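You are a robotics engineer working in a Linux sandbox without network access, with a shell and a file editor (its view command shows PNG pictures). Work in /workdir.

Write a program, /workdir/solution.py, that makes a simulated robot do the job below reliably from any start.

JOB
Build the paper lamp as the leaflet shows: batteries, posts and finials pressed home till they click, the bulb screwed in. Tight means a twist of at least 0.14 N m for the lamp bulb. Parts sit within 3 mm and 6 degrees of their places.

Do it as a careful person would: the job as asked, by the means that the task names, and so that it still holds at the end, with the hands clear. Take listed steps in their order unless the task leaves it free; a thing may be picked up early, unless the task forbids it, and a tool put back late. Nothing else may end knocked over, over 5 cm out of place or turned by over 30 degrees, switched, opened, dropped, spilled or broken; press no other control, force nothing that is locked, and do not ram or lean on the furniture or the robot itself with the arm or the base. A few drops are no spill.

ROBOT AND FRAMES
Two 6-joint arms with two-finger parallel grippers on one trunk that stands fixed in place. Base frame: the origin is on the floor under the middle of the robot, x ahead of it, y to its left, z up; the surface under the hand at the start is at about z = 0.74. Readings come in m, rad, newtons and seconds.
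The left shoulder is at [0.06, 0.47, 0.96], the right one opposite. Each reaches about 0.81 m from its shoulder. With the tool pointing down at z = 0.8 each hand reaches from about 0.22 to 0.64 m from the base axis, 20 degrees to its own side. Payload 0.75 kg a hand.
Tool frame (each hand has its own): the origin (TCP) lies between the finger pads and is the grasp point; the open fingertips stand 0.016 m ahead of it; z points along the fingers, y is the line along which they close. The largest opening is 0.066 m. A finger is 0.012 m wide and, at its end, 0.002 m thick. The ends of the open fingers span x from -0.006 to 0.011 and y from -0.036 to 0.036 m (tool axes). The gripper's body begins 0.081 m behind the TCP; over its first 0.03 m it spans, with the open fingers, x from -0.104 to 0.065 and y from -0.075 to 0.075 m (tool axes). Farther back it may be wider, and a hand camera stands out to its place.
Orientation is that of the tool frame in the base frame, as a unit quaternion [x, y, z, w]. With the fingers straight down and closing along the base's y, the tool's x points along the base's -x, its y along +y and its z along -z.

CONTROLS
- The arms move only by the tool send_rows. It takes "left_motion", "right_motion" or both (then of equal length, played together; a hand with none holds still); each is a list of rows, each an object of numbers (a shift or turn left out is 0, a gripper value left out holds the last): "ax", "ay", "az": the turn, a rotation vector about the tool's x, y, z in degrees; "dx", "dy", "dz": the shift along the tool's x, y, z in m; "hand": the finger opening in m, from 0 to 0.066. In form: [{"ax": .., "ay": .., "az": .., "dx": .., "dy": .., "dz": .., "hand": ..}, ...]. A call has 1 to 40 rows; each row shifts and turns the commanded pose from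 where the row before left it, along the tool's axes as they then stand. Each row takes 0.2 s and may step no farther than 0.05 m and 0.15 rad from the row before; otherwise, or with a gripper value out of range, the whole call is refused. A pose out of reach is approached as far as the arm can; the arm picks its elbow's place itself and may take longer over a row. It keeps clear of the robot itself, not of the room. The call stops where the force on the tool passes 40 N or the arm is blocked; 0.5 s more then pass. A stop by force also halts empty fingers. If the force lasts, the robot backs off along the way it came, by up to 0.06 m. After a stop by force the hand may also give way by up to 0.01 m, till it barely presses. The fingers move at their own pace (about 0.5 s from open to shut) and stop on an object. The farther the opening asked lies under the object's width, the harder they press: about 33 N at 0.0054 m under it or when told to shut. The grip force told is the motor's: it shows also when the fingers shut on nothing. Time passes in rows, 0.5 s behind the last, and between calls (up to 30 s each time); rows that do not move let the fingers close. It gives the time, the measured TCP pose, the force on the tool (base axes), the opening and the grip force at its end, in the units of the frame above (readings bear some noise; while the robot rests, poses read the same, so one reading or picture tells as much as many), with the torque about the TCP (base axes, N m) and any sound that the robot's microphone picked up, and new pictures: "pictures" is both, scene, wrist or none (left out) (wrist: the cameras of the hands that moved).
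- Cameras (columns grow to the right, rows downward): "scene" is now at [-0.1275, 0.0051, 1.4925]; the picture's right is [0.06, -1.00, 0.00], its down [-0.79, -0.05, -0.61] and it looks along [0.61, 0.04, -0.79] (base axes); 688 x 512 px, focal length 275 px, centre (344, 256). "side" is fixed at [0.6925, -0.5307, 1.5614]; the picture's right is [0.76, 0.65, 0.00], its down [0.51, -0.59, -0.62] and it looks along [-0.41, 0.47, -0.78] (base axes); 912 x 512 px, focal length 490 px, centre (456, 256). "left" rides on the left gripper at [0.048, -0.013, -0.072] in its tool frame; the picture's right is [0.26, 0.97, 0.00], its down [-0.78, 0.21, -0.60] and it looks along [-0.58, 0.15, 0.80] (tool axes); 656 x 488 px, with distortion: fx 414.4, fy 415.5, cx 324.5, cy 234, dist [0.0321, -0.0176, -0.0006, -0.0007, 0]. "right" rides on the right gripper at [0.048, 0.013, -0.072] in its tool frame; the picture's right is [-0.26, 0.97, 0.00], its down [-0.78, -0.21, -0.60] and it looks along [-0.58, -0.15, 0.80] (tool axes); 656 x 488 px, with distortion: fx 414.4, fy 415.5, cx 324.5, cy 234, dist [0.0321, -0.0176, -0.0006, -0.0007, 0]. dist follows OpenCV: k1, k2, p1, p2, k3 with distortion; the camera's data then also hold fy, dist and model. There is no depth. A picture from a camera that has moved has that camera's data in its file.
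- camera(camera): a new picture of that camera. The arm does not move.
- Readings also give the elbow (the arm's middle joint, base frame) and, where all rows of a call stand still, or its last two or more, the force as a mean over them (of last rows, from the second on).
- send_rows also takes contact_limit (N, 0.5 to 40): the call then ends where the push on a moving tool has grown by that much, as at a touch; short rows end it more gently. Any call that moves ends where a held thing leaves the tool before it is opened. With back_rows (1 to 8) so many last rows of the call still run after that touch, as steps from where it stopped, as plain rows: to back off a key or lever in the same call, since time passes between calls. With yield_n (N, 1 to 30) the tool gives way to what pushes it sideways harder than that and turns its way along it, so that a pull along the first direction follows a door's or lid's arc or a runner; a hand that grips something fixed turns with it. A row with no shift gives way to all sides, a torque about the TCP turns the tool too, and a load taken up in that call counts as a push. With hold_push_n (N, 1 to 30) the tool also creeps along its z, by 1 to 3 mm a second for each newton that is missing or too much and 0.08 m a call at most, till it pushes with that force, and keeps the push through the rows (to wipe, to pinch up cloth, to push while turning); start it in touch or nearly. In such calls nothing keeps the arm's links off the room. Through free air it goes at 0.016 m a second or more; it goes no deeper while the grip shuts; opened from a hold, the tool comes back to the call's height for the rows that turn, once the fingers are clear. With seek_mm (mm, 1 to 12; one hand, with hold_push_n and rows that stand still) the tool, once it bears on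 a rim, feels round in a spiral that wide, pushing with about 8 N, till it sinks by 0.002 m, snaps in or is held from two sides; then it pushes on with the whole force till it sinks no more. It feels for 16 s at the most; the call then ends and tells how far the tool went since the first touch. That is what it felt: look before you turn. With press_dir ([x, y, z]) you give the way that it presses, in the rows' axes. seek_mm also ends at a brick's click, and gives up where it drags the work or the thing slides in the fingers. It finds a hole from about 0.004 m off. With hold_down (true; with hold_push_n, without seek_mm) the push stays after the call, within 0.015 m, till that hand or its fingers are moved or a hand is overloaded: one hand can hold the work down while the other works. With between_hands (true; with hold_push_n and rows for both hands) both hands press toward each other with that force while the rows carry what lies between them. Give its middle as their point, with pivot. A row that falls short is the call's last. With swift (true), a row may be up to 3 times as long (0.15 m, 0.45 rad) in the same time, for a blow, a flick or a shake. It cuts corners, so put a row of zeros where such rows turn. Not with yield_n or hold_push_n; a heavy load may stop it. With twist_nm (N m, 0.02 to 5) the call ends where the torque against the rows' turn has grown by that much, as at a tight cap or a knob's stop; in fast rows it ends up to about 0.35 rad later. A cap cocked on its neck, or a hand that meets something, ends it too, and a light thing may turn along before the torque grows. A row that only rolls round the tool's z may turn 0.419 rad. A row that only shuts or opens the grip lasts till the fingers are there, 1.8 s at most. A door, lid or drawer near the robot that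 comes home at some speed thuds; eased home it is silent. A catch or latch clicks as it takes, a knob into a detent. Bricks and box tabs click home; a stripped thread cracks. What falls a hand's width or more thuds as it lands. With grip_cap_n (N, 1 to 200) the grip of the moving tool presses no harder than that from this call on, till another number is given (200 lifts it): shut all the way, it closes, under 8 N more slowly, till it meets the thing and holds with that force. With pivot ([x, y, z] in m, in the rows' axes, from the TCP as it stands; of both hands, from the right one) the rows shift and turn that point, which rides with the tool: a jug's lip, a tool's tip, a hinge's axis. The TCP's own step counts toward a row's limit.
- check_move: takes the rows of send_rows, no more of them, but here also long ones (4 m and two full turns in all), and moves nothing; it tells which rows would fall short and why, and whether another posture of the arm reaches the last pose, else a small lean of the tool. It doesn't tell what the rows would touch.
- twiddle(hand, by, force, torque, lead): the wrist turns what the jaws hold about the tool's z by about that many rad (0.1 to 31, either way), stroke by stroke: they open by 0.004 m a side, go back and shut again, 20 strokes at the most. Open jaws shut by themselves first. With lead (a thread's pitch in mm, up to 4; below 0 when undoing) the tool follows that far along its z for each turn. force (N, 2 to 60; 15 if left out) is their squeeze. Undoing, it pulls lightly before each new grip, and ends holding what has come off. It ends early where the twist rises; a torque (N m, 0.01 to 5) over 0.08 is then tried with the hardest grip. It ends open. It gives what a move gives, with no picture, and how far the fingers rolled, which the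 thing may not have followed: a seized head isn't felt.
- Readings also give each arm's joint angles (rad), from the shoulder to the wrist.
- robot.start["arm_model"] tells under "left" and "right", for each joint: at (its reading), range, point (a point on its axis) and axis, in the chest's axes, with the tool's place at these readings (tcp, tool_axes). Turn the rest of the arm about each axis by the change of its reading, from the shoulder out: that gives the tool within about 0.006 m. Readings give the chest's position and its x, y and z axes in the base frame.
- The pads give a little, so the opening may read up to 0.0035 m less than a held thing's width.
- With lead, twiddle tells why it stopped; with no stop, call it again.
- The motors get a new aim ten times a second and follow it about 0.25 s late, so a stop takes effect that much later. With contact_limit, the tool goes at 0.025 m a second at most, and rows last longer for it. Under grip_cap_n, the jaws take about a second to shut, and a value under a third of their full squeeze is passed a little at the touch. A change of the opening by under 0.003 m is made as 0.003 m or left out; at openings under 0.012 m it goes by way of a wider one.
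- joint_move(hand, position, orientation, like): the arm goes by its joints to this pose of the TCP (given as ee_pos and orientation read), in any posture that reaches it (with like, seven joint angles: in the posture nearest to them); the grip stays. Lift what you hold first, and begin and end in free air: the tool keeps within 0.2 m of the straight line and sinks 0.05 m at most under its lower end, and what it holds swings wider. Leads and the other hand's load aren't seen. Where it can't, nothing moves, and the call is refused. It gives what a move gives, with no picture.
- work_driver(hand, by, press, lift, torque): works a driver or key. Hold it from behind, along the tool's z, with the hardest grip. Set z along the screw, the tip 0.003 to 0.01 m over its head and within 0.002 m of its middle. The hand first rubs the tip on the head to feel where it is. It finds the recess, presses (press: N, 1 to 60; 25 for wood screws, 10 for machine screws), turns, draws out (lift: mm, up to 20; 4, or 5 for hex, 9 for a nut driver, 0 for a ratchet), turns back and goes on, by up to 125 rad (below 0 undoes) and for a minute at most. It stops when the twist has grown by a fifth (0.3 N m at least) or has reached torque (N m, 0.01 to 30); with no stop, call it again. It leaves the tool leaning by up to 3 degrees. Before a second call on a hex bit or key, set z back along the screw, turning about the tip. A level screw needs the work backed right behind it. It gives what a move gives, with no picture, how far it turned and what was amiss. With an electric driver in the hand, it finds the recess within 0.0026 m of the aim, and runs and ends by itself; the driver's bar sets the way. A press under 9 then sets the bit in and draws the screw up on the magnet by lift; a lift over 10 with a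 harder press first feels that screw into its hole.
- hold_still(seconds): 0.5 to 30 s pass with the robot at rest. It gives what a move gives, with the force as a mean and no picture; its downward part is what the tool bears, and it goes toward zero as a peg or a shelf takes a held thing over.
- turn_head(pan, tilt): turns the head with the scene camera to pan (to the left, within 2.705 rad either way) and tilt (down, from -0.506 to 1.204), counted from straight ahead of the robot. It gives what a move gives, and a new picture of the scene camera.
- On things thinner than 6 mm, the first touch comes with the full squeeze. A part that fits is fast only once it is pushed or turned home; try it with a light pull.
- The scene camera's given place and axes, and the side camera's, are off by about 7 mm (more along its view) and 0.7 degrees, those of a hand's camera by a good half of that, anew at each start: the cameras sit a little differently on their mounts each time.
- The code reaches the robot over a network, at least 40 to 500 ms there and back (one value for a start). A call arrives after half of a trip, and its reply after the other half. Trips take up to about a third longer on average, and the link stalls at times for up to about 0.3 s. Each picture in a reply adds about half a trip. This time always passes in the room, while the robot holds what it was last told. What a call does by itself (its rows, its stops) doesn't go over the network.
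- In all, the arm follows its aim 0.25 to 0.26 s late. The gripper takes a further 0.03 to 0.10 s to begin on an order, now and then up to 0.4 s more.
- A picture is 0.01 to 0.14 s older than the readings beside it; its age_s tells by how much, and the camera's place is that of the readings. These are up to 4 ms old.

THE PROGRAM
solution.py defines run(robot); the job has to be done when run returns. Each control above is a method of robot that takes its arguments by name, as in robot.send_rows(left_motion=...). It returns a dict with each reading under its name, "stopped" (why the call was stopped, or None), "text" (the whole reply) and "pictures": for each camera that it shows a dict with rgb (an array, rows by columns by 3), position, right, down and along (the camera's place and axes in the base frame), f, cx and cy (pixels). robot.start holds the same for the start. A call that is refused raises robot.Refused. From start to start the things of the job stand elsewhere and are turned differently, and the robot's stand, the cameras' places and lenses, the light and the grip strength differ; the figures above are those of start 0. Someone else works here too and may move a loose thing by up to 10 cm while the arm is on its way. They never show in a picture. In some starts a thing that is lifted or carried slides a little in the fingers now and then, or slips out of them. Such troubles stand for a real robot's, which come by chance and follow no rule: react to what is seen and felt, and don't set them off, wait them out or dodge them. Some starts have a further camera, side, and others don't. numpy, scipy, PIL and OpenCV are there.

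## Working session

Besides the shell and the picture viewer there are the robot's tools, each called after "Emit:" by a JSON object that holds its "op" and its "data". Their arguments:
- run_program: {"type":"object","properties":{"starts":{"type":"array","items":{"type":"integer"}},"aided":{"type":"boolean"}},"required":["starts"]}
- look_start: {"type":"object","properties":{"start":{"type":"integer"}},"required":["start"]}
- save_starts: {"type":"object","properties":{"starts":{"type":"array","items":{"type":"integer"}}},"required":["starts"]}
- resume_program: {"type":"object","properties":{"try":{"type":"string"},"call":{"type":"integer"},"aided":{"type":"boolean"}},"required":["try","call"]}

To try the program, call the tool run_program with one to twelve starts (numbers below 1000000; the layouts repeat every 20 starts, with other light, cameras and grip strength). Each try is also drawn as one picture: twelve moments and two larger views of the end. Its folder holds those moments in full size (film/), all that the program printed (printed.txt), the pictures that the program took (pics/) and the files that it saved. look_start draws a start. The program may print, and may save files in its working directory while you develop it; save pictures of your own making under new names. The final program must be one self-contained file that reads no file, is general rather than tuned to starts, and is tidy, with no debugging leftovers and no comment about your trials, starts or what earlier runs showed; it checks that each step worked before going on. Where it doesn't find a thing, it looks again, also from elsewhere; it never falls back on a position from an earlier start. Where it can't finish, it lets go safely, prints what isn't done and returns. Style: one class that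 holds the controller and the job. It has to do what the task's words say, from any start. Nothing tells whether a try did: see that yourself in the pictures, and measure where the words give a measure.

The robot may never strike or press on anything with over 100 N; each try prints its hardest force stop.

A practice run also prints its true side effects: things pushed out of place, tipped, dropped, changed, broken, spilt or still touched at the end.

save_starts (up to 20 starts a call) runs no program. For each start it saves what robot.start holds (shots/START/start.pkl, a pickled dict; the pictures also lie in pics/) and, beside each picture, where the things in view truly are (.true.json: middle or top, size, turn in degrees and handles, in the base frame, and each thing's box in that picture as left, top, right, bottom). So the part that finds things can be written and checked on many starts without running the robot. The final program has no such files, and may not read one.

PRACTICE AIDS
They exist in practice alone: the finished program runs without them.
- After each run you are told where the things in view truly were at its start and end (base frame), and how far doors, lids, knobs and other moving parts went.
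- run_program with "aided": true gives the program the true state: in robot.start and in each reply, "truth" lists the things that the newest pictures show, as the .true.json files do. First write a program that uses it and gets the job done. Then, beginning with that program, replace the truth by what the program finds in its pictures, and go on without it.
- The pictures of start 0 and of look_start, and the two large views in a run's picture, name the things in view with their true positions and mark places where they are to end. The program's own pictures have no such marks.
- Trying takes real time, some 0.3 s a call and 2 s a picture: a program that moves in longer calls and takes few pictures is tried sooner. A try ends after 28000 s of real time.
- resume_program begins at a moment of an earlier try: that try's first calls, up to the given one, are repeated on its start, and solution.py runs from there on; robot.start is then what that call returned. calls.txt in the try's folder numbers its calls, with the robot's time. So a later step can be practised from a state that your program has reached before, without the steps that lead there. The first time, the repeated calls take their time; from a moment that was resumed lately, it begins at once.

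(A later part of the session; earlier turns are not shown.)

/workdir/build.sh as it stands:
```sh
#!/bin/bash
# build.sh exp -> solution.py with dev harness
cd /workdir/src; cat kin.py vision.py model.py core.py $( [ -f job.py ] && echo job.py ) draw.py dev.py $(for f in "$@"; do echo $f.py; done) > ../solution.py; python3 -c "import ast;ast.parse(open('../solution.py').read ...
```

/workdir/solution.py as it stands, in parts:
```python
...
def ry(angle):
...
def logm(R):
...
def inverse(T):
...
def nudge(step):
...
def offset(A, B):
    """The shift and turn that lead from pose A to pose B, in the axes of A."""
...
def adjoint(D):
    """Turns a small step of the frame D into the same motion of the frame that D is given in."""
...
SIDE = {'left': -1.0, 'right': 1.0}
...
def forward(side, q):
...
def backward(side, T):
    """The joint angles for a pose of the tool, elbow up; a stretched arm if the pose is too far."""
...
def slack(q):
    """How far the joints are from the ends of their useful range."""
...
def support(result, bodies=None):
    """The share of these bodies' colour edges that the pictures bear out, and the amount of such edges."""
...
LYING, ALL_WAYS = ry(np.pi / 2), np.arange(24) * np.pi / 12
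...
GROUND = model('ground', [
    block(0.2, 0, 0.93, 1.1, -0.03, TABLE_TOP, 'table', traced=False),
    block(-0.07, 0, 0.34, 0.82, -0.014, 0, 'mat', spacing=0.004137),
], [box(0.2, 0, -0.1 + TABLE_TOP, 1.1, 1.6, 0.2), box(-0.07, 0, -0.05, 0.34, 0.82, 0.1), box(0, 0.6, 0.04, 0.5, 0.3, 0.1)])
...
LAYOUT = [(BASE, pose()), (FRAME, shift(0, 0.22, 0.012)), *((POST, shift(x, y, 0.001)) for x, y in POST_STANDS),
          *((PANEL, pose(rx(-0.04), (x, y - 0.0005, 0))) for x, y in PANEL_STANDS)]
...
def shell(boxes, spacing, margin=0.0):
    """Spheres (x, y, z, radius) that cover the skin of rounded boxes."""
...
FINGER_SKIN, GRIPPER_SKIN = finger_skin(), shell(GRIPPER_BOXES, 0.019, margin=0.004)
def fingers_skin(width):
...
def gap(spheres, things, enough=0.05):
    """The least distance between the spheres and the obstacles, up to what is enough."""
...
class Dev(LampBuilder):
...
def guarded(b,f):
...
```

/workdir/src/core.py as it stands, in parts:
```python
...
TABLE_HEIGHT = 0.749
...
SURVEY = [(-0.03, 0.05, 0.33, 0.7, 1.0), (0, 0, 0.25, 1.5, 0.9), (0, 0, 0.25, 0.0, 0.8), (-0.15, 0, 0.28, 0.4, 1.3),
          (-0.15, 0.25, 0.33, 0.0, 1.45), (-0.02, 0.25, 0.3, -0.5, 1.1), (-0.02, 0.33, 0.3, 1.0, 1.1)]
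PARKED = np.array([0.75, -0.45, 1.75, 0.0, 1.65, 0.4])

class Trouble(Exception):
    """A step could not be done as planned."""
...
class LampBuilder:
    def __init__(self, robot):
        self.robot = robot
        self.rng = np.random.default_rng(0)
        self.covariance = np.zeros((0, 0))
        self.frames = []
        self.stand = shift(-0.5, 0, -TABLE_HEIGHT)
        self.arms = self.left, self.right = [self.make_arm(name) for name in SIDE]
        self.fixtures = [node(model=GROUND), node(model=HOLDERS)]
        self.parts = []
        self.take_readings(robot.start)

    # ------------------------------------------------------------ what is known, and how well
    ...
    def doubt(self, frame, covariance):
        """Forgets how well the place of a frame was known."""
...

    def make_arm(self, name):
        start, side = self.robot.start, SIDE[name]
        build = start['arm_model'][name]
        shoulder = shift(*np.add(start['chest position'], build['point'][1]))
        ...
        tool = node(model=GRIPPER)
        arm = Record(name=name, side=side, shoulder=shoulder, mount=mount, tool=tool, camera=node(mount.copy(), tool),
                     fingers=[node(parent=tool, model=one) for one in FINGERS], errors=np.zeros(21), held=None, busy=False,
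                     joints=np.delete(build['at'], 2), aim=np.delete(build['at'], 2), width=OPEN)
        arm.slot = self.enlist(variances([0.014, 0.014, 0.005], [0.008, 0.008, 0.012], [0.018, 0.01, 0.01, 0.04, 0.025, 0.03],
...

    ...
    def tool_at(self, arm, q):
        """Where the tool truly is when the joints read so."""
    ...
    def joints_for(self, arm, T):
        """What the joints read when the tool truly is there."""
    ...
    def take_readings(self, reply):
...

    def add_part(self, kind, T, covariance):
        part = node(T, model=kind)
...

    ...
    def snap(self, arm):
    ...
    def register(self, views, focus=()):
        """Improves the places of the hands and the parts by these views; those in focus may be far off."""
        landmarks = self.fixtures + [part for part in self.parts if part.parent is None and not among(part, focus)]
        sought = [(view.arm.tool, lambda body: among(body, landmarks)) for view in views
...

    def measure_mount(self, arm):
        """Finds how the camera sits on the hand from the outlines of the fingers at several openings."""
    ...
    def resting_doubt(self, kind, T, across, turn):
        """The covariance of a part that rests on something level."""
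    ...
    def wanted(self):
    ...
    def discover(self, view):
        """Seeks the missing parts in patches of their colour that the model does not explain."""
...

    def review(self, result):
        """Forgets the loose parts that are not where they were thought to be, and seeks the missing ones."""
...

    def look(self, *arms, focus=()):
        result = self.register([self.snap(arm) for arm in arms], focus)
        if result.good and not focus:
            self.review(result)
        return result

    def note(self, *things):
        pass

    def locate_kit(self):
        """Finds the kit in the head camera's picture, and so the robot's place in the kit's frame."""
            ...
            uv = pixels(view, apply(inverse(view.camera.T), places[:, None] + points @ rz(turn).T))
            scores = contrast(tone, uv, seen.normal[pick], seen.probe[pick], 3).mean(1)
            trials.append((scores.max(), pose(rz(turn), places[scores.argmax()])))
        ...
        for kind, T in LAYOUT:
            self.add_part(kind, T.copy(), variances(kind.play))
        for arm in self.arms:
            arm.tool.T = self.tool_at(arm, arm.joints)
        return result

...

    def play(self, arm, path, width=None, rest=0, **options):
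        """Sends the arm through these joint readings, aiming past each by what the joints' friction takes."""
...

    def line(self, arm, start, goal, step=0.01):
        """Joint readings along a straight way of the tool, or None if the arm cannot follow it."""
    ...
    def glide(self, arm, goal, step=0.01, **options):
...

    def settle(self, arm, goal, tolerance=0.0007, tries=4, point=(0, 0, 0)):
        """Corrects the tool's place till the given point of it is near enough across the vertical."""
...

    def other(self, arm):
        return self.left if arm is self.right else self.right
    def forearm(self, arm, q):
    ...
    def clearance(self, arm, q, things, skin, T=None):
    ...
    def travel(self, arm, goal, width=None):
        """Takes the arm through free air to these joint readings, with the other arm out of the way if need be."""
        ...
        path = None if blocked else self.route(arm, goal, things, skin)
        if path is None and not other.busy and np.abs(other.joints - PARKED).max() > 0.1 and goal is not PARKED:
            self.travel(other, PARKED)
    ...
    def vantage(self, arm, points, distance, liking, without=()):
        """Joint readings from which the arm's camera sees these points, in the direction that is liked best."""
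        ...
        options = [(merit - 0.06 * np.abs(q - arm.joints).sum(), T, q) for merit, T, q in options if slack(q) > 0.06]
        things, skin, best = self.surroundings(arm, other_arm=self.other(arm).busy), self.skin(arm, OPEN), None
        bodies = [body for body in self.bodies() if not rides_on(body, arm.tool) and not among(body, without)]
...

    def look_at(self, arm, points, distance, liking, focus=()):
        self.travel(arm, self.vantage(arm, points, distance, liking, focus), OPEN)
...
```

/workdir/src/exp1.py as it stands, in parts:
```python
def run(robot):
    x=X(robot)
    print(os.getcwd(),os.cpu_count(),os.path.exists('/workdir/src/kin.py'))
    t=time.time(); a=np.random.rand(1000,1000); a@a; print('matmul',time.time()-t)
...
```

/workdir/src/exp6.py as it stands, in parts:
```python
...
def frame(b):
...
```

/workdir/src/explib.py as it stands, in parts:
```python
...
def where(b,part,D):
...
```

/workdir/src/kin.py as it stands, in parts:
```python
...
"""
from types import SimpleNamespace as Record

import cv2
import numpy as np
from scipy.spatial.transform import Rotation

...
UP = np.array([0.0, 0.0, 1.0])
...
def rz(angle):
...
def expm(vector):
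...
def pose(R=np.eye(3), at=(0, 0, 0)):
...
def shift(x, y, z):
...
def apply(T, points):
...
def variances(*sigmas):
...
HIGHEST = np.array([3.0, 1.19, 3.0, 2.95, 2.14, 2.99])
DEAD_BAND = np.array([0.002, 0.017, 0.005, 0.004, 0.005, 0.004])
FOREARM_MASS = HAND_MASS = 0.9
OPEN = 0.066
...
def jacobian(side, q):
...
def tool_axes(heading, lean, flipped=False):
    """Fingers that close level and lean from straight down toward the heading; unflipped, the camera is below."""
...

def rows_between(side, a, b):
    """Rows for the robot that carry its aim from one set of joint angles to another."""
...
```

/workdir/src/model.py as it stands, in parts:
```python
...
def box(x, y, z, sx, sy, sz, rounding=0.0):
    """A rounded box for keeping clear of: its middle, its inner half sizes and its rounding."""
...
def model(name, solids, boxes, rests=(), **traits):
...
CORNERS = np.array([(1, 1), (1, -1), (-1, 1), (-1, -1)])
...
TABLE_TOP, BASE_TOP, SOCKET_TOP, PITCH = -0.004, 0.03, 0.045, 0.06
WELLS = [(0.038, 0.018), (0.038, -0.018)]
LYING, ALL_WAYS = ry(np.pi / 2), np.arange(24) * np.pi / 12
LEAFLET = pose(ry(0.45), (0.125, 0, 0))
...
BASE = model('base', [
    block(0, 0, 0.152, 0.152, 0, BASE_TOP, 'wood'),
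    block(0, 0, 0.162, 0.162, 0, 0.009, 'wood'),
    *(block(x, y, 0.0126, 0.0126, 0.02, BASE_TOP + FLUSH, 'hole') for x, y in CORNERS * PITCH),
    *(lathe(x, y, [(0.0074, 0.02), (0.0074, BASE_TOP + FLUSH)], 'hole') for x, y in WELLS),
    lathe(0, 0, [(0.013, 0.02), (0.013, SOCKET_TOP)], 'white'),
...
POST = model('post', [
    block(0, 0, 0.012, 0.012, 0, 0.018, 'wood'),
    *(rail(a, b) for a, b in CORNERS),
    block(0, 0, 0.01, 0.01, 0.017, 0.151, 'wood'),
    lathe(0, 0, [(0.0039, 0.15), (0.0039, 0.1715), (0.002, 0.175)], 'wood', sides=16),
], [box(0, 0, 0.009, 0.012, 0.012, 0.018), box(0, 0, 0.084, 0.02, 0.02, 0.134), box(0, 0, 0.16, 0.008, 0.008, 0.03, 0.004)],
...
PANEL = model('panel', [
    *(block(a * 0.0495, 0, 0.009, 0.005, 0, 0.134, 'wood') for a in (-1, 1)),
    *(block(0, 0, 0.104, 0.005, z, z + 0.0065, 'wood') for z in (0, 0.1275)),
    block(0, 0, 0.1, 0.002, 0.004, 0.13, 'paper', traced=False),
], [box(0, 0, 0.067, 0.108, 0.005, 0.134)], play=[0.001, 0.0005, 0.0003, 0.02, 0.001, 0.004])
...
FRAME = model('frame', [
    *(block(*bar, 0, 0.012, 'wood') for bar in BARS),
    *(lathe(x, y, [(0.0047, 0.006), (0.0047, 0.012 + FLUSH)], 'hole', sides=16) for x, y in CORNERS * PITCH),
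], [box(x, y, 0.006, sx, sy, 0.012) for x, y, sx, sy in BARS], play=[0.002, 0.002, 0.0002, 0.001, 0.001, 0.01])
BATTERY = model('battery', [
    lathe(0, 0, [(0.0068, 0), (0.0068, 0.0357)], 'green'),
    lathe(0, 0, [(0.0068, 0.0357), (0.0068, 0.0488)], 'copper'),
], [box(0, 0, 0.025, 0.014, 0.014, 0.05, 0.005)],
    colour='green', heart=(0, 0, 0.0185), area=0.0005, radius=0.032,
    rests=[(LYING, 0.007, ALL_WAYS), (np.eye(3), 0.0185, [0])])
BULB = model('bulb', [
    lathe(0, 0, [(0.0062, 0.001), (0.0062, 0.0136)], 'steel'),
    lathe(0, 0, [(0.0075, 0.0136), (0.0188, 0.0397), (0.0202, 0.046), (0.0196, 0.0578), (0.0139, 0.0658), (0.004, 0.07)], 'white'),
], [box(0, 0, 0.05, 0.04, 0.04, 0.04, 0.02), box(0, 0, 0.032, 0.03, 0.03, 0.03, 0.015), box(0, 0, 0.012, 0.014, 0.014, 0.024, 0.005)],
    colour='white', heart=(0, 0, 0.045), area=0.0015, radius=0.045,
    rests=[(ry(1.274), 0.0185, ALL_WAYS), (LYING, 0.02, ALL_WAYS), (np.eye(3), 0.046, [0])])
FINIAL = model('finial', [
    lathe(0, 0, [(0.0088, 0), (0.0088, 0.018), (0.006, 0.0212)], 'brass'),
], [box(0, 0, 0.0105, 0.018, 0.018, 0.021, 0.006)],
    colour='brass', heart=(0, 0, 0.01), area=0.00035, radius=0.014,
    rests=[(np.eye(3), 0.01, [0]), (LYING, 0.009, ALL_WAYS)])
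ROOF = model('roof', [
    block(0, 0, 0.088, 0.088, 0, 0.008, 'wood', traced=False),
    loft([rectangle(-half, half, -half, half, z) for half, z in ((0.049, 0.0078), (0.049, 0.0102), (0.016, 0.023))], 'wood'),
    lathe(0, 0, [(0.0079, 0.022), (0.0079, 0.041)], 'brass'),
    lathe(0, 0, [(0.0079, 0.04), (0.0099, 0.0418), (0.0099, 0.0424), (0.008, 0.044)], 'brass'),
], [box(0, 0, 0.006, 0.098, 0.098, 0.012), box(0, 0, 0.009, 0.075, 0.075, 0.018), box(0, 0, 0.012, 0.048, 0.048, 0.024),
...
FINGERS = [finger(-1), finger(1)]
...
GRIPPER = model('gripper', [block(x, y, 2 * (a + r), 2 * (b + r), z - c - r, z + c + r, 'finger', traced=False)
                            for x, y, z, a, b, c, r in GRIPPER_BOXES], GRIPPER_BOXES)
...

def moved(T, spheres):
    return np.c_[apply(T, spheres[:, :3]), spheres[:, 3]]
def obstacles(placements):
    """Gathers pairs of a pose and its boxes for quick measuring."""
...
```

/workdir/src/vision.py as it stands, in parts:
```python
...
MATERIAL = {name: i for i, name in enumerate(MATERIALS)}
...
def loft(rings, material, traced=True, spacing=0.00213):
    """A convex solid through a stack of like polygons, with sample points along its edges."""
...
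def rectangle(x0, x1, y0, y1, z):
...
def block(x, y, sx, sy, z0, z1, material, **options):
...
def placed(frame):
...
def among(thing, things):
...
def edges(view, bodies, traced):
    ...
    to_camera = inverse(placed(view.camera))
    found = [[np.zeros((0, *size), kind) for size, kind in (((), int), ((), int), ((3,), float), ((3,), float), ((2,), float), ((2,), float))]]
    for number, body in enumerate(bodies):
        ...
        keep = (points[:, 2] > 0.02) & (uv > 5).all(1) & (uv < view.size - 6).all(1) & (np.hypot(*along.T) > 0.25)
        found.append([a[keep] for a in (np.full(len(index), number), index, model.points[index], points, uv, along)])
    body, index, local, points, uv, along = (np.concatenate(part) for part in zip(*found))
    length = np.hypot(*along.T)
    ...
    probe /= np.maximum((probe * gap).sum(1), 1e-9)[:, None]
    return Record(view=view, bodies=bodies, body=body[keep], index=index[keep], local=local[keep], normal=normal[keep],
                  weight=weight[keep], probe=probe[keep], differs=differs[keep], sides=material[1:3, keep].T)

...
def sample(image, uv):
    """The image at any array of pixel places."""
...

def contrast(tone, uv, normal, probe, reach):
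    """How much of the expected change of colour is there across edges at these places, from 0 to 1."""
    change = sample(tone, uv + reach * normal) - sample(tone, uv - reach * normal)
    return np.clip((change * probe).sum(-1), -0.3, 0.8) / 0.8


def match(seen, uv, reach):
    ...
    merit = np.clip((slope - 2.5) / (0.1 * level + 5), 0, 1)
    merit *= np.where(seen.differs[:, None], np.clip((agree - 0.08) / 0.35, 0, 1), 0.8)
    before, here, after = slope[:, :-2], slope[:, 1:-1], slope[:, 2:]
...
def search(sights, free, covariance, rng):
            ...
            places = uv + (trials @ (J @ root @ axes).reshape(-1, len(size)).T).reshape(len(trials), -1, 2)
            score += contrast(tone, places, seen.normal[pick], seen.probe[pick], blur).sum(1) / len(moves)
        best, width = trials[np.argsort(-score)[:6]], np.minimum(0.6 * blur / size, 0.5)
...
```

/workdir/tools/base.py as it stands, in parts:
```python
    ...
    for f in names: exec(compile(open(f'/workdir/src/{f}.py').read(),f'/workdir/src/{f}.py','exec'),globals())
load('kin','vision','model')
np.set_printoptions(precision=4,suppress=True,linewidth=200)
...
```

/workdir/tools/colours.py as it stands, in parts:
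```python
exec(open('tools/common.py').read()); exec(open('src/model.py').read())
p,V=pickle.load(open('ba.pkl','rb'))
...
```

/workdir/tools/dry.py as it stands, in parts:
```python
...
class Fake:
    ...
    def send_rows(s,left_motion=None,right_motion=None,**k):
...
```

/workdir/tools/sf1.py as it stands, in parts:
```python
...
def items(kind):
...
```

```bash
cd /workdir && cp -r src /tmp/src_v1 && python3 - <<'E'
import re
def sub(f,a,b,n=1):
    s=open(f).read(); assert s.count(a)>=1,(f,a); open(f,'w').write(s.replace(a,b) if n==0 else s.replace(a,b,n))
k='src/kin.py'
sub(k,"DEAD_BAND = np.array([0.002, 0.017, 0.005, 0.004, 0.005, 0.004])\n",
"""DEAD_BAND = np.array([0.0018, 0.019, 0.006, 0.003, 0.004, 0.003])
SAG = np.array([0.0007, -0.008, -0.001, 0.0, -0.003, 0.0])
STIFFNESS = np.array([100.0, 170.0, 220.0, 18.0, 55.0, 13.0])
""")
sub(k,"import numpy as np\n","import numpy as np\n")
sub(k,"from types import","from functools import partial\nfrom types import")
sub(k,'''def rows_between''','''def upright(T):
    """The pose, tipped by the least turn that sets its z axis straight up."""
    axis = np.cross(T[:3, 2], UP)
    size = max(np.linalg.norm(axis), 1e-9)
    return pose(expm(axis / size * np.arctan2(size, T[2, 2])) @ T[:3, :3], T[:3, 3])


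def rows_between''')

v='src/vision.py'
sub(v,"""    return Record(view=view, bodies=bodies, body=body[keep], index=index[keep], local=local[keep], normal=normal[keep],
                  weight=weight[keep], probe=probe[keep], differs=differs[keep], sides=material[1:3, keep].T)""",
"""    blind = (material[1:3] == MATERIAL['any']).any(0)
    return Record(view=view, bodies=bodies, body=body[keep], local=local[keep], normal=normal[keep],
                  weight=weight[keep], probe=probe[keep], differs=differs[keep], blind=blind[keep])""")
sub(v,"for size, kind in (((), int), ((), int), ((3,), float), ((3,), float), ((2,), float), ((2,), float))]]","for size, kind in (((), int), ((3,), float), ((3,), float), ((2,), float), ((2,), float))]]")
sub(v,"(np.full(len(index), number), index, model.points[index], points, uv, along)","(np.full(len(index), number), model.points[index], points, uv, along)")
sub(v,"body, index, local, points, uv, along = (","body, local, points, uv, along = (")
sub(v,'''def contrast(tone, uv, normal, probe, reach):
    """How much of the expected change of colour is there across edges at these places, from 0 to 1."""
    change = sample(tone, uv + reach * normal) - sample(tone, uv - reach * normal)
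    return np.clip((change * probe).sum(-1), -0.3, 0.8) / 0.8
''','''def contrast(tone, uv, seen, pick, reach):
    """How much of the expected change of colour is there across the picked edges at these places, up to 1."""
    change = sample(tone, uv + reach * seen.normal[pick]) - sample(tone, uv - reach * seen.normal[pick])
    expected = (change * seen.probe[pick]).sum(-1)
    return np.clip(np.where(seen.blind[pick], 0.7 * np.abs(expected).clip(0, 0.8), expected), -0.3, 0.8) / 0.8
''')
sub(v,"contrast(tone, places, seen.normal[pick], seen.probe[pick], blur)","contrast(tone, places, seen, pick, blur)")
sub(v,"merit *= np.where(seen.differs[:, None], np.clip((agree - 0.08) / 0.35, 0, 1), 0.8)",
"""merit *= np.where(seen.differs[:, None], np.clip((agree - 0.08) / 0.35, 0.6 * seen.blind[:, None], 1), 0.8)""")

c='src/core.py'
sub(c,"contrast(tone, uv, seen.normal[pick], seen.probe[pick], 3)","contrast(tone, uv, seen, pick, 3)")
sub(c,"""    def make_arm(self, name):""",'''    def loosen(self, frame, covariance):
        """Allows for a frame having moved a little."""
        self.covariance[np.ix_(frame.slot, frame.slot)] += covariance

    def make_arm(self, name):''')
sub(c,"held=None, busy=False,\n","held=None, course=[],\n")
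sub(c,"aim=np.delete(build['at'], 2), width=OPEN)","aim=np.delete(build['at'], 2), sag=SAG, width=OPEN)")
sub(c,"[part for part in self.parts if part.parent is None and not among(part, focus)]","[part for part in self.parts if not self.holder(part) and not among(part, focus)]")
sub(c,"""    def add_part(self""",'''    def holder(self, part):
        return next((arm for arm in self.arms if arm.held is part), None)

    def add_part(self''')
s=open(c).read()
a=s.index("    def review(self, result):"); b=s.index("    def note(self")
s=s[:a]+'''    def look(self, *arms, focus=()):
        return self.register([self.snap(arm) for arm in arms], focus)

    def scan(self, arm):
        """Looks for the missing parts."""
        result = self.look(arm)
        if result.good and self.wanted():
            self.discover(result.sights[0].view)

'''+s[b:]
a=s.index("    def play(self"); b=s.index("    def line(self")
s=s[:a]+'''    def play(self, arm, path, width=None, rest=0, force=0.0, free=True, **options):
        """Sends the arm through these joint readings, aiming past each by what the joints' friction takes.

        The force (one for all, or one for each step) is pressed straight down with. In free air the miss is learnt."""
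        aim, anchor, lag, rows = arm.aim, arm.joints, arm.aim - arm.joints, []
        moved_joints = np.zeros(6, bool)
        for q, push in zip(path, np.broadcast_to(force, len(path))):
            load = -push * jacobian(arm.side, q)[2] / STIFFNESS
            going = np.abs(q - anchor) > 0.0004
            lag = np.where(going, arm.sag + np.sign(q - anchor) * DEAD_BAND, lag if push == 0 else arm.sag + load.clip(-DEAD_BAND, DEAD_BAND))
            anchor, moved_joints = np.where(going, q, anchor), moved_joints | going
            rows += rows_between(arm.side, aim, anchor + lag + load)
            aim = anchor + lag + load
        rows += [{} for _ in range(rest)]
        if width is not None:
            rows[0]['hand'] = float(width)
        arm.aim = aim
        reply = self.send(arm, rows, **options)
        if free and not reply['stopped']:
            arm.sag = SAG + np.clip(arm.sag - SAG + (anchor - arm.joints) * moved_joints, -0.018, 0.018)
        return reply

    def send(self, arm, rows, **options):
        for first in range(0, len(rows), 40):
            reply = self.robot.send_rows(**{arm.name + '_motion': rows[first:first + 40]}, pictures='none', **options)
            self.take_readings(reply)
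            self.clicked |= 'snap' in reply['text'] or 'click' in reply['text']
            if reply['stopped'] or 'is now the measured one' in reply['text']:
                arm.aim = arm.joints
                break
        return reply

    def relax(self, arm):
        """Takes all push off the arm, so that it neither presses nor creeps."""
        aim, arm.aim = arm.aim, arm.joints + arm.sag
        self.send(arm, rows_between(arm.side, aim, arm.aim))

'''+s[b:]
a=s.index("    def settle(self"); b=s.index("    def other(self")
s=s[:a]+'''    def settle(self, arm, goal, point=(0, 0, 0), tolerance=(0.0007, 0.0007, 0.002), tries=4):
        """Moves the tool till the given point of it is near enough to its goal."""
        for _ in range(tries):
            self.glide(arm, goal, rest=1)
            if np.linalg.norm((apply(goal, point) - apply(arm.tool.T, point)) / tolerance) < 1:
                break

    def surroundings(self, arm, without=(), other_arm=True):
        other = self.other(arm)
        things = [(placed(body), body.model.boxes) for body in self.fixtures + self.parts
                  if not among(body, without) and body is not arm.held and (other_arm or body is not other.held)]
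        things.append((LEAFLET, [box(0.02, 0, 0.18, 0.04, 0.5, 0.4)]))
        if other_arm:
            for T, q in [(other.tool.T, other.joints)] + [(T, self.joints_for(other, T)) for T in other.course]:
                things += hand_boxes(T, other.width)
                things += [(pose(at=middle), [box(0, 0, 0, 0.1, 0.1, 0.1, 0.05)]) for middle in self.forearm(other, q)]
        return obstacles(things)

'''+s[b:]
s=s.replace("if path is None and not other.busy and np.abs","if path is None and not other.course and np.abs")
s=s.replace("other_arm=self.other(arm).busy)","other_arm=bool(self.other(arm).course))")
s=s.replace("        self.parts = []\n","        self.parts = []\n        self.clicked = False\n")
a=s.index("    def look_at(self")
s=s[:a].rstrip()+'\n'
s=s.replace("""            self.add_part(kind, T.copy(), variances(kind.play))
""","""            self.add_part(kind, T.copy(), variances(kind.play))
        self.base = self.parts[0]
""")
open(c,'w').write(s)

m='src/model.py'
sub(m,"""def moved(T, spheres):""",'''def hand_boxes(T, width):
    return [(T, GRIPPER.boxes)] + [(T @ shift(0, side * width / 2, 0), one.boxes) for side, one in zip((-1, 1), FINGERS)]


def moved(T, spheres):''')
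sub(m,"    block(0, 0, 0.012, 0.012, 0, 0.018, 'wood'),\n","    loft([rectangle(-half, half, -half, half, z) for half, z in ((0.0045, 0.0005), (0.006, 0.0025), (0.006, 0.018))], 'wood'),\n")
E
cat > /workdir/src/ways.py <<'E'


# ---------------------------------------------------------------- how the parts are handled

PAD = np.array([0.003, 0.0, 0.011])
BACK = 0.04


def grips(spots, leans, headings=(0.0,)):
    """Poses of the tool on a part, each with its merit. A spot is (x, y, z, how deep in the jaws, merit)."""
    return [(merit, pose(R, (x, y, z) - R @ [PAD[0], 0, depth])) for x, y, z, depth, merit in spots
            for heading in headings for lean in leans for R in (tool_axes(heading, lean), tool_axes(heading, lean, True))]


def handling(kind, turns, **traits):
    """Tells how a part is gripped and put in.

    It looks the same in so many turns about its axis. It is free of its holder at lift above its rest. It touches
    the lamp from entry above its seat, and is clear of it from hover. Pressed with push, it clicks."""
    vars(kind).update({'ways': np.arange(turns) * 2 * np.pi / turns, 'squeeze': 200, 'push': 0, 'lift': 0.03,
                       'hover': traits['entry'], 'span': 0.0, **traits})


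TENTHS = np.arange(20) / 10
handling(BATTERY, 24, width=0.0136, opening=0.026, entry=0.018, push=14, seats=[(x, y, 0.012) for x, y in WELLS],
         grips=grips([(0, 0, 0.04, 0.0115, 0)], TENTHS[5:13]))
handling(BULB, 24, width=0.04, opening=0.054, entry=0.008, squeeze=22, seats=[(0, 0, 0.036)],
         grips=grips([(0, 0, 0.049, 0.009, 0)], TENTHS[5:13]))
handling(POST, 4, width=0.02, opening=0.034, entry=0.017, push=12, lift=0.035,
         seats=[(x, y, 0.013) for x, y in CORNERS[[1, 0, 3, 2]] * PITCH],
         grips=grips([(0, 0, z, 0.007, -15 * (z - 0.05)) for z in (0.05, 0.07, 0.09, 0.11, 0.13)], TENTHS[8:17]))
handling(PANEL, 2, width=0.005, opening=0.02, entry=0.134, hover=0.158, lift=0.035, span=0.054,
         seats=[pose(rz(turn)) @ shift(0, PITCH, BASE_TOP) for turn in (-np.pi / 2, 0, np.pi, np.pi / 2)],
         grips=grips([(-x, 0, 0.127, 0.011, -25 * abs(x)) for x in (-0.015, 0, 0.015, 0.028, 0.04)], TENTHS[2:14]))
handling(FRAME, 4, width=0.0306, opening=0.046, entry=0.024, span=0.06, seats=[(0, 0, 0.164)],
         grips=grips([(0, y, 0.006, 0.007, 0) for y in (-0.0607, 0.0607)], TENTHS[5:11]))
handling(FINIAL, 24, width=0.0176, opening=0.03, entry=0.012, push=12, seats=[(x, y, 0.176) for x, y in CORNERS * PITCH],
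         grips=grips([(0, 0, 0.0115, 0.009, 0)], TENTHS[2:12]))
handling(ROOF, 4, width=0.0175, opening=0.034, entry=0.008, span=0.044, seats=[(0, 0, 0.168)],
         grips=grips([(0, 0, 0.0325, 0.0115, 0)], TENTHS[3:11], ALL_WAYS[:6]))
handling(BASE, 24, width=0.026, opening=0.04, entry=0.0, lift=0.0, grips=grips([(0, 0, 0.039, 0.011, 0)], TENTHS[5:11]))
E
cd /workdir; sed -i 's/model.py core.py/model.py ways.py core.py/' build.sh; sed -i "s/load('kin','vision','model')/load('kin','vision','model','ways')/" tools/base.py
```

```text
(no output)
```

```bash
cd /workdir && cat > src/job.py <<'E'

    # ------------------------------------------------------------ planning

    def best_pose(self, arm, poses, kind, rise, things, margin):
        """Of these poses of the tool, the merit and number of the one where a part is best taken or left."""
        options, best = [], None
        for number, T in enumerate(poses):
            stops = [self.joints_for(arm, T)]
            if slack(stops[0]) > 20 * margin:
                stops += [self.joints_for(arm, near) for near in (T @ shift(0, 0, -BACK), shift(0, 0, rise) @ T)]
                if min(map(slack, stops)) > 20 * margin and np.ptp(stops, axis=0).max() < 1.4:
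                    options.append((min(*map(slack, stops), 0.4) / 0.4 + 0.2 * slack(stops[0]), number, stops))
        for ease, number, stops in sorted(options, key=lambda option: -option[0]):
            if best is not None and ease + 1 < best[0]:
                break
            fingers = moved(shift(*(0.0045 * poses[number][2, :3])), fingers_skin(kind.opening))
            room = min(self.clearance(arm, q, things, fingers) for q in stops)
            if room > margin and (best is None or ease + min(room / 0.008, 1) > best[0]):
                best = ease + min(room / 0.008, 1), number
        return best

    def picks(self, arm, part, T, choice):
        """The grips out of the choice, each turned its best way, with which the arm can take the part at T."""
        kind, things, found = part.model, self.surroundings(arm, [part], other_arm=False), []
        for bonus, grip in choice:
            turned = [pose(rz(way)) @ grip for way in kind.ways]
            turned = [G for G in turned if abs((T @ G)[2, 1]) < 0.15]
            best = self.best_pose(arm, [T @ G for G in turned], kind, kind.lift, things, 0.002)
            if best is not None:
                found.append(Record(merit=best[0], arm=arm, grip=turned[best[1]], bonus=bonus))
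        return found

    def ending(self, arm, part, grip, seat, margin):
        """How well the arm can seat a part that it holds so, and turned which way."""
        kind, things = part.model, self.surroundings(arm, [part], other_arm=False)
        goals = [seat @ pose(rz(way)) for way in kind.ways]
        best = self.best_pose(arm, [self.base.T @ goal @ grip for goal in goals], kind, kind.hover + 0.02, things, margin)
        return best and (best[0], goals[best[1]])

    def plan(self, part, holds, seat, margin):
        """The best of these holds on a part for getting it to its seat, with the step that follows from it."""
        plans = [Record(merit=hold.merit + hold.bonus + end[0], part=part, hold=hold, step=partial(self.seat, hold.arm, end[1]))
                 for hold in holds for end in [self.ending(hold.arm, part, hold.grip, seat, margin)] if end]
        if not plans and holds:
            ends = [Record(merit=bonus + end[0], arm=arm, grip=grip) for arm in self.arms for bonus, grip in part.model.grips
                    for end in [self.ending(arm, part, grip, seat, 0.0025)] if end]
            holds, ends = (sorted(options, key=lambda option: -option.merit) for options in (holds, ends))
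            plans = (self.plan_rests if part.model.rests else self.plan_passes)(part, holds, ends, margin)
        return max(plans, key=lambda plan: plan.merit, default=None)

    def plan_rests(self, part, holds, ends, margin):
        """Ways to lay the part down on the mat so that it can be taken anew with one of these grips."""
        kind, plans = part.model, []
        R, height, _ = kind.rests[0]
        things = self.surroundings(self.left, [part], other_arm=False)
        spots = [(x, y) for x in np.arange(-0.215, 0.07, 0.015) for y in np.arange(-0.37, 0.38, 0.015)
                 if gap(np.array([[x, y, 0.02, 0.0], [x, y, 0.04, 0.0]]), self.without_ground(things), 0.1) > kind.radius + 0.01]
        for number in self.rng.permutation(len(spots) * 4)[:300] // 4:
            T = pose(rz(self.rng.uniform(0, 2 * np.pi)) @ R, (*spots[number], height)) @ shift(*-np.array(kind.heart))
            later = [pick.merit + end.merit for end in ends[:6] for pick in self.picks(end.arm, part, T, [(0, end.grip)])]
            for hold in holds[:4] if later else ():
                for pick in self.picks(hold.arm, part, T, [(0, self.squared(hold.grip))]):
                    plans.append(Record(merit=(hold.merit + pick.merit + max(later)) / 2 - 4, part=part, hold=hold,
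                                        step=partial(self.lay_down, hold.arm, T @ pick.grip @ inverse(self.squared(hold.grip)))))
            if len(plans) > 25:
                break
        return plans

    @staticmethod
    def without_ground(things):
        return Record(**{name: value[len(GROUND.boxes):] for name, value in vars(things).items()})

    @staticmethod
    def squared(grip):
        """The grip turned about the part's axis so that the jaws close along the part's y."""
        return pose(rz(np.arctan2(grip[0, 1], grip[1, 1]))) @ grip

    def plan_passes(self, part, holds, ends, margin):
        """Ways to pass the part to the other hand, which takes it with one of these grips."""
        kind, plans = part.model, []
        pairs = [(hold, end, pose(rz(way)) @ end.grip) for hold in holds for end in ends if end.arm is not hold.arm for way in kind.ways]
        things = [self.surroundings(arm, [part], other_arm=False) for arm in self.arms]
        taker = np.vstack([fingers_skin(kind.opening), GRIPPER_SKIN])
        for hold, end, grip in sorted(pairs, key=lambda pair: -pair[0].merit - pair[1].merit):
            if hold.grip[:3, 2] @ grip[:3, 2] > 0.5:
                continue
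            if gap(moved(grip, taker), obstacles(hand_boxes(hold.grip, kind.opening))) < 0.008 + margin:
                continue
            places = []
            for x, y, z in MEETING_PLACES:
                for turn in ALL_WAYS:
                    T = pose(rz(turn), (x, y, z))
                    stops = [(arm, self.joints_for(arm, T @ G @ shift(0, 0, -back)))
                             for arm, G in ((hold.arm, hold.grip), (end.arm, grip)) for back in (0, BACK)]
                    places.append((min(slack(q) for _, q in stops), T, stops))
            for ease, T, stops in sorted(places, key=lambda place: -place[0])[:12]:
                room = min(gap(moved(T, shell(kind.boxes, 0.02)), things[0]),
                           *(self.clearance(arm, q, things[0], fingers_skin(kind.opening)) for arm, q in stops))
                if ease > 0.12 and room > 0.02:
                    plans.append(Record(merit=hold.merit + end.merit + min(ease, 0.4) - 4, part=part, hold=hold,
                                        step=partial(self.pass_over, hold.arm, T, grip)))
                    break
            if len(plans) > 3:
                break
        return plans

    # ------------------------------------------------------------ finding

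    def survey(self):
        """Finds the kit and the loose parts, and learns the arms' errors on the way."""
        self.locate_kit()
        for arm in self.arms:
            self.travel(arm, PARKED)
        for arm in self.arms:
            for number, (x, y, distance, heading, pitch) in enumerate(SURVEY):
                wish = rz(arm.side * heading) @ ry(pitch) @ [1, 0, 0]
                self.travel(arm, self.vantage(arm, [(x, -arm.side * y, 0.035)], distance, lambda along: 4 * along @ wish))
                if number == 0:
                    self.measure_mount(arm)
                self.scan(arm)
            self.travel(arm, PARKED)

    def search_for(self, kind, near=None):
        """Looks for a missing part, first round where it was, then all over the mat from changing sides."""
        spots = [] if near is None else [near[:2]] * 3
        spots += [(x, y) for y in (0, -0.2, -0.36, 0.2, 0.36) for x in (-0.16, 0.0)] * 2
        for x, y in spots:
            if not among(kind, self.wanted()):
                return
            arm = self.left if y + self.rng.normal(0, 0.06) > 0 else self.right
            wish = rz(self.rng.uniform(0, 2 * np.pi)) @ ry(1.2) @ [1, 0, 0]
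            self.travel(arm, self.vantage(arm, [(x, y, 0.02)], 0.26, lambda along: 4 * along @ wish), OPEN)
            self.scan(arm)

    def borne_out(self, result, part, least=0.45):
        share, amount = support(result, [part])
        return result.good and share > least and amount > 6

    # ------------------------------------------------------------ handling

    def park(self, arm):
        if np.abs(arm.joints - PARKED).max() > 0.1:
            self.travel(arm, PARKED)

    def pad_doubt(self, part, slide, turn, across=0.0001, twist=0.002):
        """The covariance of a part that may have slid and turned between the pads."""
        A = adjoint(inverse(part.T) @ shift(*PAD))
        return A @ variances(slide, across, slide, twist, turn, twist) @ A.T

    def grasp(self, arm, part, grip):
        """Comes up to the part, sees that it is there, and shuts the jaws on it."""
        kind = part.model
        self.travel(arm, self.joints_for(arm, placed(part) @ grip @ shift(0, 0, -BACK)), kind.opening)
        for back in (BACK, 0.015):
            if back < BACK:
                self.glide(arm, placed(part) @ grip @ shift(0, 0, -back), rest=1)
            giver = self.holder(part)
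            if giver:
                self.loosen(part, self.pad_doubt(part, 0.001, 0.02))
            elif kind.rests:
                self.loosen(part, self.resting_doubt(kind, part.T, 0.002, 0.04))
            if not self.borne_out(self.look(arm, *[giver] * bool(giver), focus=[part]), part, 0.3):
                self.note('NOT THERE')
                raise Trouble(f'the {kind.name} is not where it was')
        self.settle(arm, placed(part) @ grip, PAD, (0.0012, 0.0012, 0.0015), 3)
        self.note('at part', arm.name, (apply(arm.tool.T, PAD) - apply(placed(part) @ grip, PAD)) * 1e3)
        self.send(arm, [{'hand': 0.0}], grip_cap_n=kind.squeeze)
        self.note('closed', arm.width)
        if not -0.004 < arm.width - kind.width < 0.003:
            raise Trouble(f'the jaws missed the {kind.name}')

    def attach(self, arm, part, grip):
        """Enters a part as held. The jaws have centred it and squared it to the pads."""
        pad = shift(*PAD)
        error = offset(arm.tool.T @ pad, placed(part) @ grip @ pad) * [1, 0, 1, 0, 1, 0]
        part.T, part.parent, arm.held = pad @ nudge(error) @ inverse(grip @ pad), arm.tool, part
        self.doubt(part, self.pad_doubt(part, 0.001, 0.02, 0.0004, 0.012))

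    def let_go(self, arm, opening):
        """Opens the jaws and draws the hand back along its fingers."""
        self.relax(arm)
        self.send(arm, [{'hand': opening}, {}])
        if arm.held is not None:
            part, arm.held = arm.held, None
            part.T, part.parent = placed(part), None
            self.doubt(part, variances([0.0015] * 3, [0.02] * 3))
        self.glide(arm, arm.tool.T @ shift(0, 0, -BACK))
        arm.course = []

    def take(self, arm, part, grip):
        self.park(self.other(arm))
        self.grasp(arm, part, grip)
        self.attach(arm, part, grip)
        self.glide(arm, shift(0, 0, part.model.lift) @ arm.tool.T, step=0.005, free=False)
        self.see_held(arm, 0.001, 0.03, alone=True)

    def see_held(self, arm, slide=0.0002, turn=0.005, alone=False):
        """Finds anew how the part lies in the jaws, allowing for a slide and a turn since it was last seen."""
        part = arm.held
        for slide, turn in ((slide, turn), (0.005, 0.15)):
            if arm.width < part.model.width - 0.0045:
                raise Trouble(f'the {part.model.name} slipped out')
            self.loosen(part, self.pad_doubt(part, slide, turn))
            if self.borne_out(self.look(*([arm] if alone else self.arms), focus=[part]), part, 0.35):
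                break

    def lay_down(self, arm, rest):
        part = arm.held
        self.travel(arm, self.joints_for(arm, shift(0, 0, 0.03) @ rest @ inverse(part.T)))
        self.see_held(arm, 0.001, 0.03, alone=True)
        self.glide(arm, shift(0, 0, 0.008) @ rest @ inverse(part.T))
        self.glide(arm, shift(0, 0, -0.002) @ rest @ inverse(part.T), rest=1, free=False)
        self.let_go(arm, part.model.opening)
        self.doubt(part, self.resting_doubt(part.model, rest, 0.003, 0.08))
        part.T = rest
        self.look(arm, focus=[part])

    def pass_over(self, giver, place, grip):
        part, taker = giver.held, self.other(giver)
        self.travel(giver, self.joints_for(giver, place @ inverse(part.T)))
        self.relax(giver)
        self.see_held(giver, 0.001, 0.03, alone=True)
        giver.course = [giver.tool.T]
        self.grasp(taker, part, grip)
        self.attach(taker, part, grip)
        giver.held = None
        self.let_go(giver, part.model.opening)
        self.see_held(taker, 0.0005, 0.02)
        taker.course = [taker.tool.T]
        self.park(giver)
        taker.course = []

    def watch(self, arm, points, distance):
        """Brings the other hand's camera to see these points from beside this hand."""
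        other, across = self.other(arm), arm.tool.T[:3, 1]
        self.relax(arm)
        try:
            self.travel(other, self.vantage(other, points, distance, lambda along: 1.5 * abs(along @ across) - 2 * abs(along[2] + 0.45),
                                            [arm.held]), OPEN)
        except Trouble:
            self.note('no observer')
            self.park(other)

    def misfit(self, part, goal):
        """How far the part is beside and above its goal, and how much it leans."""
        D = inverse(self.base.T @ goal) @ placed(part)
        self.note('misfit', part.model.name, (D[:3, 3] * 1e3).round(1), (logm(D[:3, :3]) * 1e3).round(0))
        return Record(beside=np.hypot(*D[:2, 3]), above=D[2, 3], lean=np.hypot(*D[:2, 2]))

    def over(self, arm, goal, height):
        """The pose of the tool that holds its part this high over the goal; a round part keeps its turn."""
        D = shift(0, 0, height) @ self.base.T @ goal
        if len(arm.held.model.ways) > 4:
            D[:3, :3] = upright(placed(arm.held))[:3, :3]
        return D @ inverse(arm.held.T)

    def press(self, arm, force):
        """Presses straight down for a moment."""
        self.play(arm, [arm.joints] * 4, rest=2, force=np.linspace(0.25, 1, 4) * force, free=False)
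        self.note('pressed', force, self.reply[arm.name + '_force'], self.reply[arm.name + '_wrist_torque'], self.clicked)
        self.relax(arm)
        self.loosen(self.base, variances(0.0003, 0.0003, 0, 0, 0, 0.002))

    def enter(self, arm, goal):
        """Brings the held part over its seat and sets it in."""
        part, kind = arm.held, arm.held.model
        self.travel(arm, self.joints_for(arm, shift(0, 0, kind.hover + 0.022) @ self.base.T @ goal @ inverse(part.T)))
        self.glide(arm, self.over(arm, goal, kind.hover + 0.014))
        arm.course = [self.over(arm, goal, height) for height in np.arange(0, kind.hover, 0.04)]
        marks = [(x, 0, kind.entry + z) for x in (-kind.span, kind.span) for z in (0.002, 0.015)]
        self.watch(arm, apply(self.base.T @ goal, marks), 0.15 + kind.span)
        self.see_held(arm, 0.002, 0.04)
        for attempt in range(6):
            for height in sorted({kind.hover, kind.entry}, reverse=True):
                self.glide(arm, self.over(arm, goal, height + 0.007), rest=1)
                self.see_held(arm)
                self.misfit(part, goal)
                self.settle(arm, self.over(arm, goal, height + 0.003), part.T[:3, 3])
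                self.misfit(part, goal)
            self.glide(arm, self.over(arm, goal, kind.entry - 0.006), step=0.003, rest=1, free=False)
            self.misfit(part, goal)
            if self.misfit(part, goal).above > kind.entry - 0.0035:
                self.press(arm, 5)
            self.see_held(arm, 0.0007, 0.03)
            fit = self.misfit(part, goal)
            if fit.above < kind.entry - 0.0025 and fit.beside < 0.0025 and fit.lean < 0.06:
                return
            self.note('RETRY')
            self.glide(arm, shift(0, 0, 0.012) @ arm.tool.T, free=False)
            self.see_held(arm, 0.0005, 0.02)
        raise Trouble(f'the {kind.name} does not go in')

    def seat(self, arm, goal):
        part, kind = arm.held, arm.held.model
        self.clicked = False
        self.enter(arm, goal)
        if kind is BULB:
            return self.screw_in(arm, goal)
        for _ in range(8):
            above = self.misfit(part, goal).above
            if above < 0.002:
                break
            self.glide(arm, self.over(arm, goal, max(above - 0.04, -0.001)), step=0.005, rest=1, free=False)
            self.see_held(arm, 0.0007, 0.02)
            if above < 0.04:
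                break
        for force in np.array([1, 1.4, 1.8, 2.2]) * kind.push:
            if kind.push and not self.clicked:
                self.press(arm, force)
                self.see_held(arm, 0.0007, 0.01)
                self.misfit(part, goal)
        self.let_go(arm, kind.opening)
        self.look(*self.arms, focus=[part])
        self.misfit(part, goal)
        self.fix(part, goal)

    def fix(self, part, goal):
        """Enters a part as built in."""
        part.T, part.parent, part.done = goal, self.base, True
        self.doubt(part, variances([0.0003] * 3, [0.004] * 3))

    def screw_in(self, arm, goal):
        part = arm.held
        self.let_go(arm, BULB.opening)
        self.fix(part, goal)

    def draw_base(self, way):
        """Slides the base over the mat by its socket."""
        goal = shift(*way, 0) @ self.base.T
        holds = [pick for arm in self.arms for pick in self.picks(arm, self.base, self.base.T, BASE.grips)]
        hold = max(holds, key=lambda hold: hold.merit)
        self.grasp(hold.arm, self.base, hold.grip)
        start = hold.arm.tool.T.copy()
        self.glide(hold.arm, shift(*way, 0) @ start, step=0.004, rest=1, free=False)
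        self.base.T = shift(*(hold.arm.tool.T - start)[:2, 3], 0) @ self.base.T
        self.loosen(self.base, variances(0.002, 0.002, 0, 0, 0, 0.03))
        self.let_go(hold.arm, BASE.opening)
        self.look(hold.arm, focus=[self.base])
        self.note('base', self.base.T[:3, 3], logm(self.base.T[:3, :3]))

    # ------------------------------------------------------------ the job

    def advance(self, kind, seat):
        """Does the next step toward getting a part of this kind into the seat."""
        for arm in self.arms:
            if arm.held is not None:
                plan = self.plan(arm.held, [Record(merit=0, bonus=0, arm=arm, grip=inverse(arm.held.T))], seat, 0.0)
                if plan is None:
                    raise Trouble(f'no way leads on with the {kind.name}')
                self.note('STEP', plan.step.func.__name__, arm.name, plan.merit)
                return plan.step()
        plans = []
        for part in self.parts:
            if part.model is kind and not part.done:
                holds = [hold for arm in self.arms for hold in self.picks(arm, part, part.T, kind.grips)]
                plans.append(self.plan(part, holds, seat, 0.0025))
        plan = max(filter(None, plans), key=lambda plan: plan.merit, default=None)
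        if plan is None:
            raise Trouble(f'no {kind.name} is within reach')
        self.note('TAKE', kind.name, plan.part.T[:3, 3], plan.hold.arm.name, 'z', plan.hold.grip[:3, 2], 'at', apply(plan.hold.grip, PAD), 'flip', plan.hold.grip[2, 0] > 0,
                  plan.step.func.__name__, plan.merit)
        self.take(plan.hold.arm, plan.part, plan.hold.grip)

    def install(self, kind, number):
        for _ in range(8):
            if sum(part.model is kind and part.done for part in self.parts) > number:
                return
            self.advance(kind, kind.seats[number])
        raise Trouble(f'the {kind.name} could not be put in')
E
python3 - <<'E'
def sub(f,a,b,n=1):
    s=open(f).read(); assert s.count(a)>=1,(f,a); open(f,'w').write(s.replace(a,b) if n==0 else s.replace(a,b,n))
sub('src/core.py',"PARKED =","MEETING_PLACES = [(x, y, z) for x in (-0.16, -0.08) for y in (-0.06, 0.04) for z in (0.08, 0.16, 0.24)]\nPARKED =")
sub('src/ways.py',"""'hover': traits['entry'], 'span': 0.0, **traits})
""","""'hover': traits['entry'], 'span': 0.0, **traits})
    kind.seats = [seat if np.ndim(seat) == 2 else shift(*seat) for seat in traits.get('seats', ())]
""")
E
cat > tools/dry.py <<'E'
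# kinematic dry run from the true places: dry.py START [NCHARS] [dx dy]
import pickle,sys,os,json,glob
K=int(sys.argv[1]); d='/tmp/dry/start'+sys.argv[1]; os.makedirs(d,exist_ok=True); os.chdir(d)
exec(compile(open('/workdir/solution.py').read(),'/workdir/solution.py','exec'))
class Fake:
    class Refused(Exception): pass
    def __init__(s,k):
        s.start=pickle.load(open(f'/workdir/shots/{k}/start.pkl','rb')); s.r={k:v for k,v in s.start.items() if k not in('pictures','arm_model')}; s.r['text']=''
        s.sh={h:shift(0.06,-SIDE[h]*0.47,0.96) for h in SIDE}; s.T={h:forward(SIDE[h],np.delete(s.start[h+'_joint angles'],2)) for h in SIDE}
    def camera(s,camera): return {'pictures':{camera:s.start['pictures'][camera]}}
    def send_rows(s,left_motion=None,right_motion=None,**k):
        for h,rows in(('left',left_motion),('right',right_motion)):
            for r in rows or []:
                d=np.array([r.get(k,0) for k in('dx','dy','dz','ax','ay','az')],float); d[3:]=np.radians(d[3:]); s.T[h]=s.T[h]@nudge(d); s.r['clock']+=0.2
                if 'hand' in r: s.r[h+'_grip_width']=r['hand'] or s.kind.width
            s.r[h+'_ee_pos']=(s.sh[h]@s.T[h])[:3,3]; s.r[h+'_joint angles']=np.insert(backward(SIDE[h],s.T[h]),2,0)
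        s.r['clock']+=0.7
        return dict(s.r)
DEAD_BAND*=0; SAG*=0; STIFFNESS*=1e6
def look(s,*a,**k): s.robot.r['clock']+=0.3*len(a); s.pics=getattr(s,'pics',0)+len(a); s.clicked=True; return Record(good=True)
Dev.look=look; Dev.borne_out=lambda *a:True
og=Dev.grasp
def grasp(s,arm,part,grip): s.robot.kind=part.model; return og(s,arm,part,grip)
Dev.grasp=grasp
def survey(s):
    th={}
    for f in glob.glob(f'/workdir/shots/{K}/pics/*.true.json'):
        for t in json.load(open(f))['things']: th[t['name'],tuple(t['centre'])]=t
    fr=[t for t in th.values() if t['name']=='top frame'][0]['centre']; s.stand=shift(-fr[0],0.22-fr[1],-TABLE_HEIGHT)
    for kind,T in LAYOUT: s.add_part(kind,T.copy(),variances(kind.play))
    s.base=s.parts[0]
    for t in th.values():
        kind={'lamp roof':ROOF,'lamp bulb':BULB,'lamp battery':BATTERY,'brass finial':FINIAL}.get(t['name'])
        if kind:
            yaw=np.radians(t['yaw']); R=rz(yaw if t['tilt']<5 else np.random.default_rng(K+len(s.parts)).uniform(0,7))@ry(np.radians(t['tilt']))
            s.add_part(kind,pose(R,apply(s.stand,t['centre']))@shift(0,0,-t['size'][2]/2),np.eye(6)*1e-6)
    if s.wanted(): s.add_part(FINIAL,pose(rz(K)@LYING,(0.07,-0.43,0.005)) if K in(3,7,9,14) else shift(0.07,-0.33,0),np.eye(6)*1e-6)
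    for arm in s.arms: arm.tool.T=s.tool_at(arm,arm.joints)
    for arm in s.arms: s.park(arm)
Dev.survey=survey
on=Dev.note
Dev.note=lambda s,*a: on(s,*a) if a[0] not in('misfit','closed','at part','pressed') else None
DRY=True
run(Fake(K))
print(open('dev.txt').read()[-int(sys.argv[2]):])
E
cat > src/exp8.py <<'E'
START=int(os.getcwd().split('start')[-1])
def exp(b):
    b.survey()
    if len(sys.argv)>3: b.draw_base((float(sys.argv[3]),float(sys.argv[4])))
    for kind in (BATTERY,BULB,POST,PANEL,FRAME,FINIAL,ROOF):
        for k in range(len(kind.seats)): b.install(kind,k)
def run(robot): guarded(Dev(robot),exp)
E
./build.sh exp8 && time python3 tools/dry.py 0 9000
```

```text
 ~~~~~~~~~^^^^^^^^
  File "/workdir/solution.py", line 1621, in install
    self.advance(kind, kind.seats[number])
    ~~~~~~~~~~~~^^^^^^^^^^^^^^^^^^^^^^^^^^
  File "/workdir/solution.py", line 1612, in advance
    raise Trouble(f'no {kind.name} is within reach')
Trouble: no battery is within reach

[2 4] Traceback (most recent call last):
  File "/workdir/solution.py", line 1694, in guarded
    try: f(b)
         ~^^^
  File "/workdir/solution.py", line 1702, in exp
    for k in range(len(kind.seats)): b.install(kind,k)
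                                     ~~~~~~~~~^^^^^^^^
  File "/workdir/solution.py", line 1621, in install
    self.advance(kind, kind.seats[number])
    ~~~~~~~~~~~~^^^^^^^^^^^^^^^^^^^^^^^^^^
  File "/workdir/solution.py", line 1612, in advance
    raise Trouble(f'no {kind.name} is within reach')
Trouble: no battery is within reach

[2 4] cpu 0.7447 real 0.1187 MB 90

real	0m0.800s
user	0m0.745s
sys	0m0.101s
```

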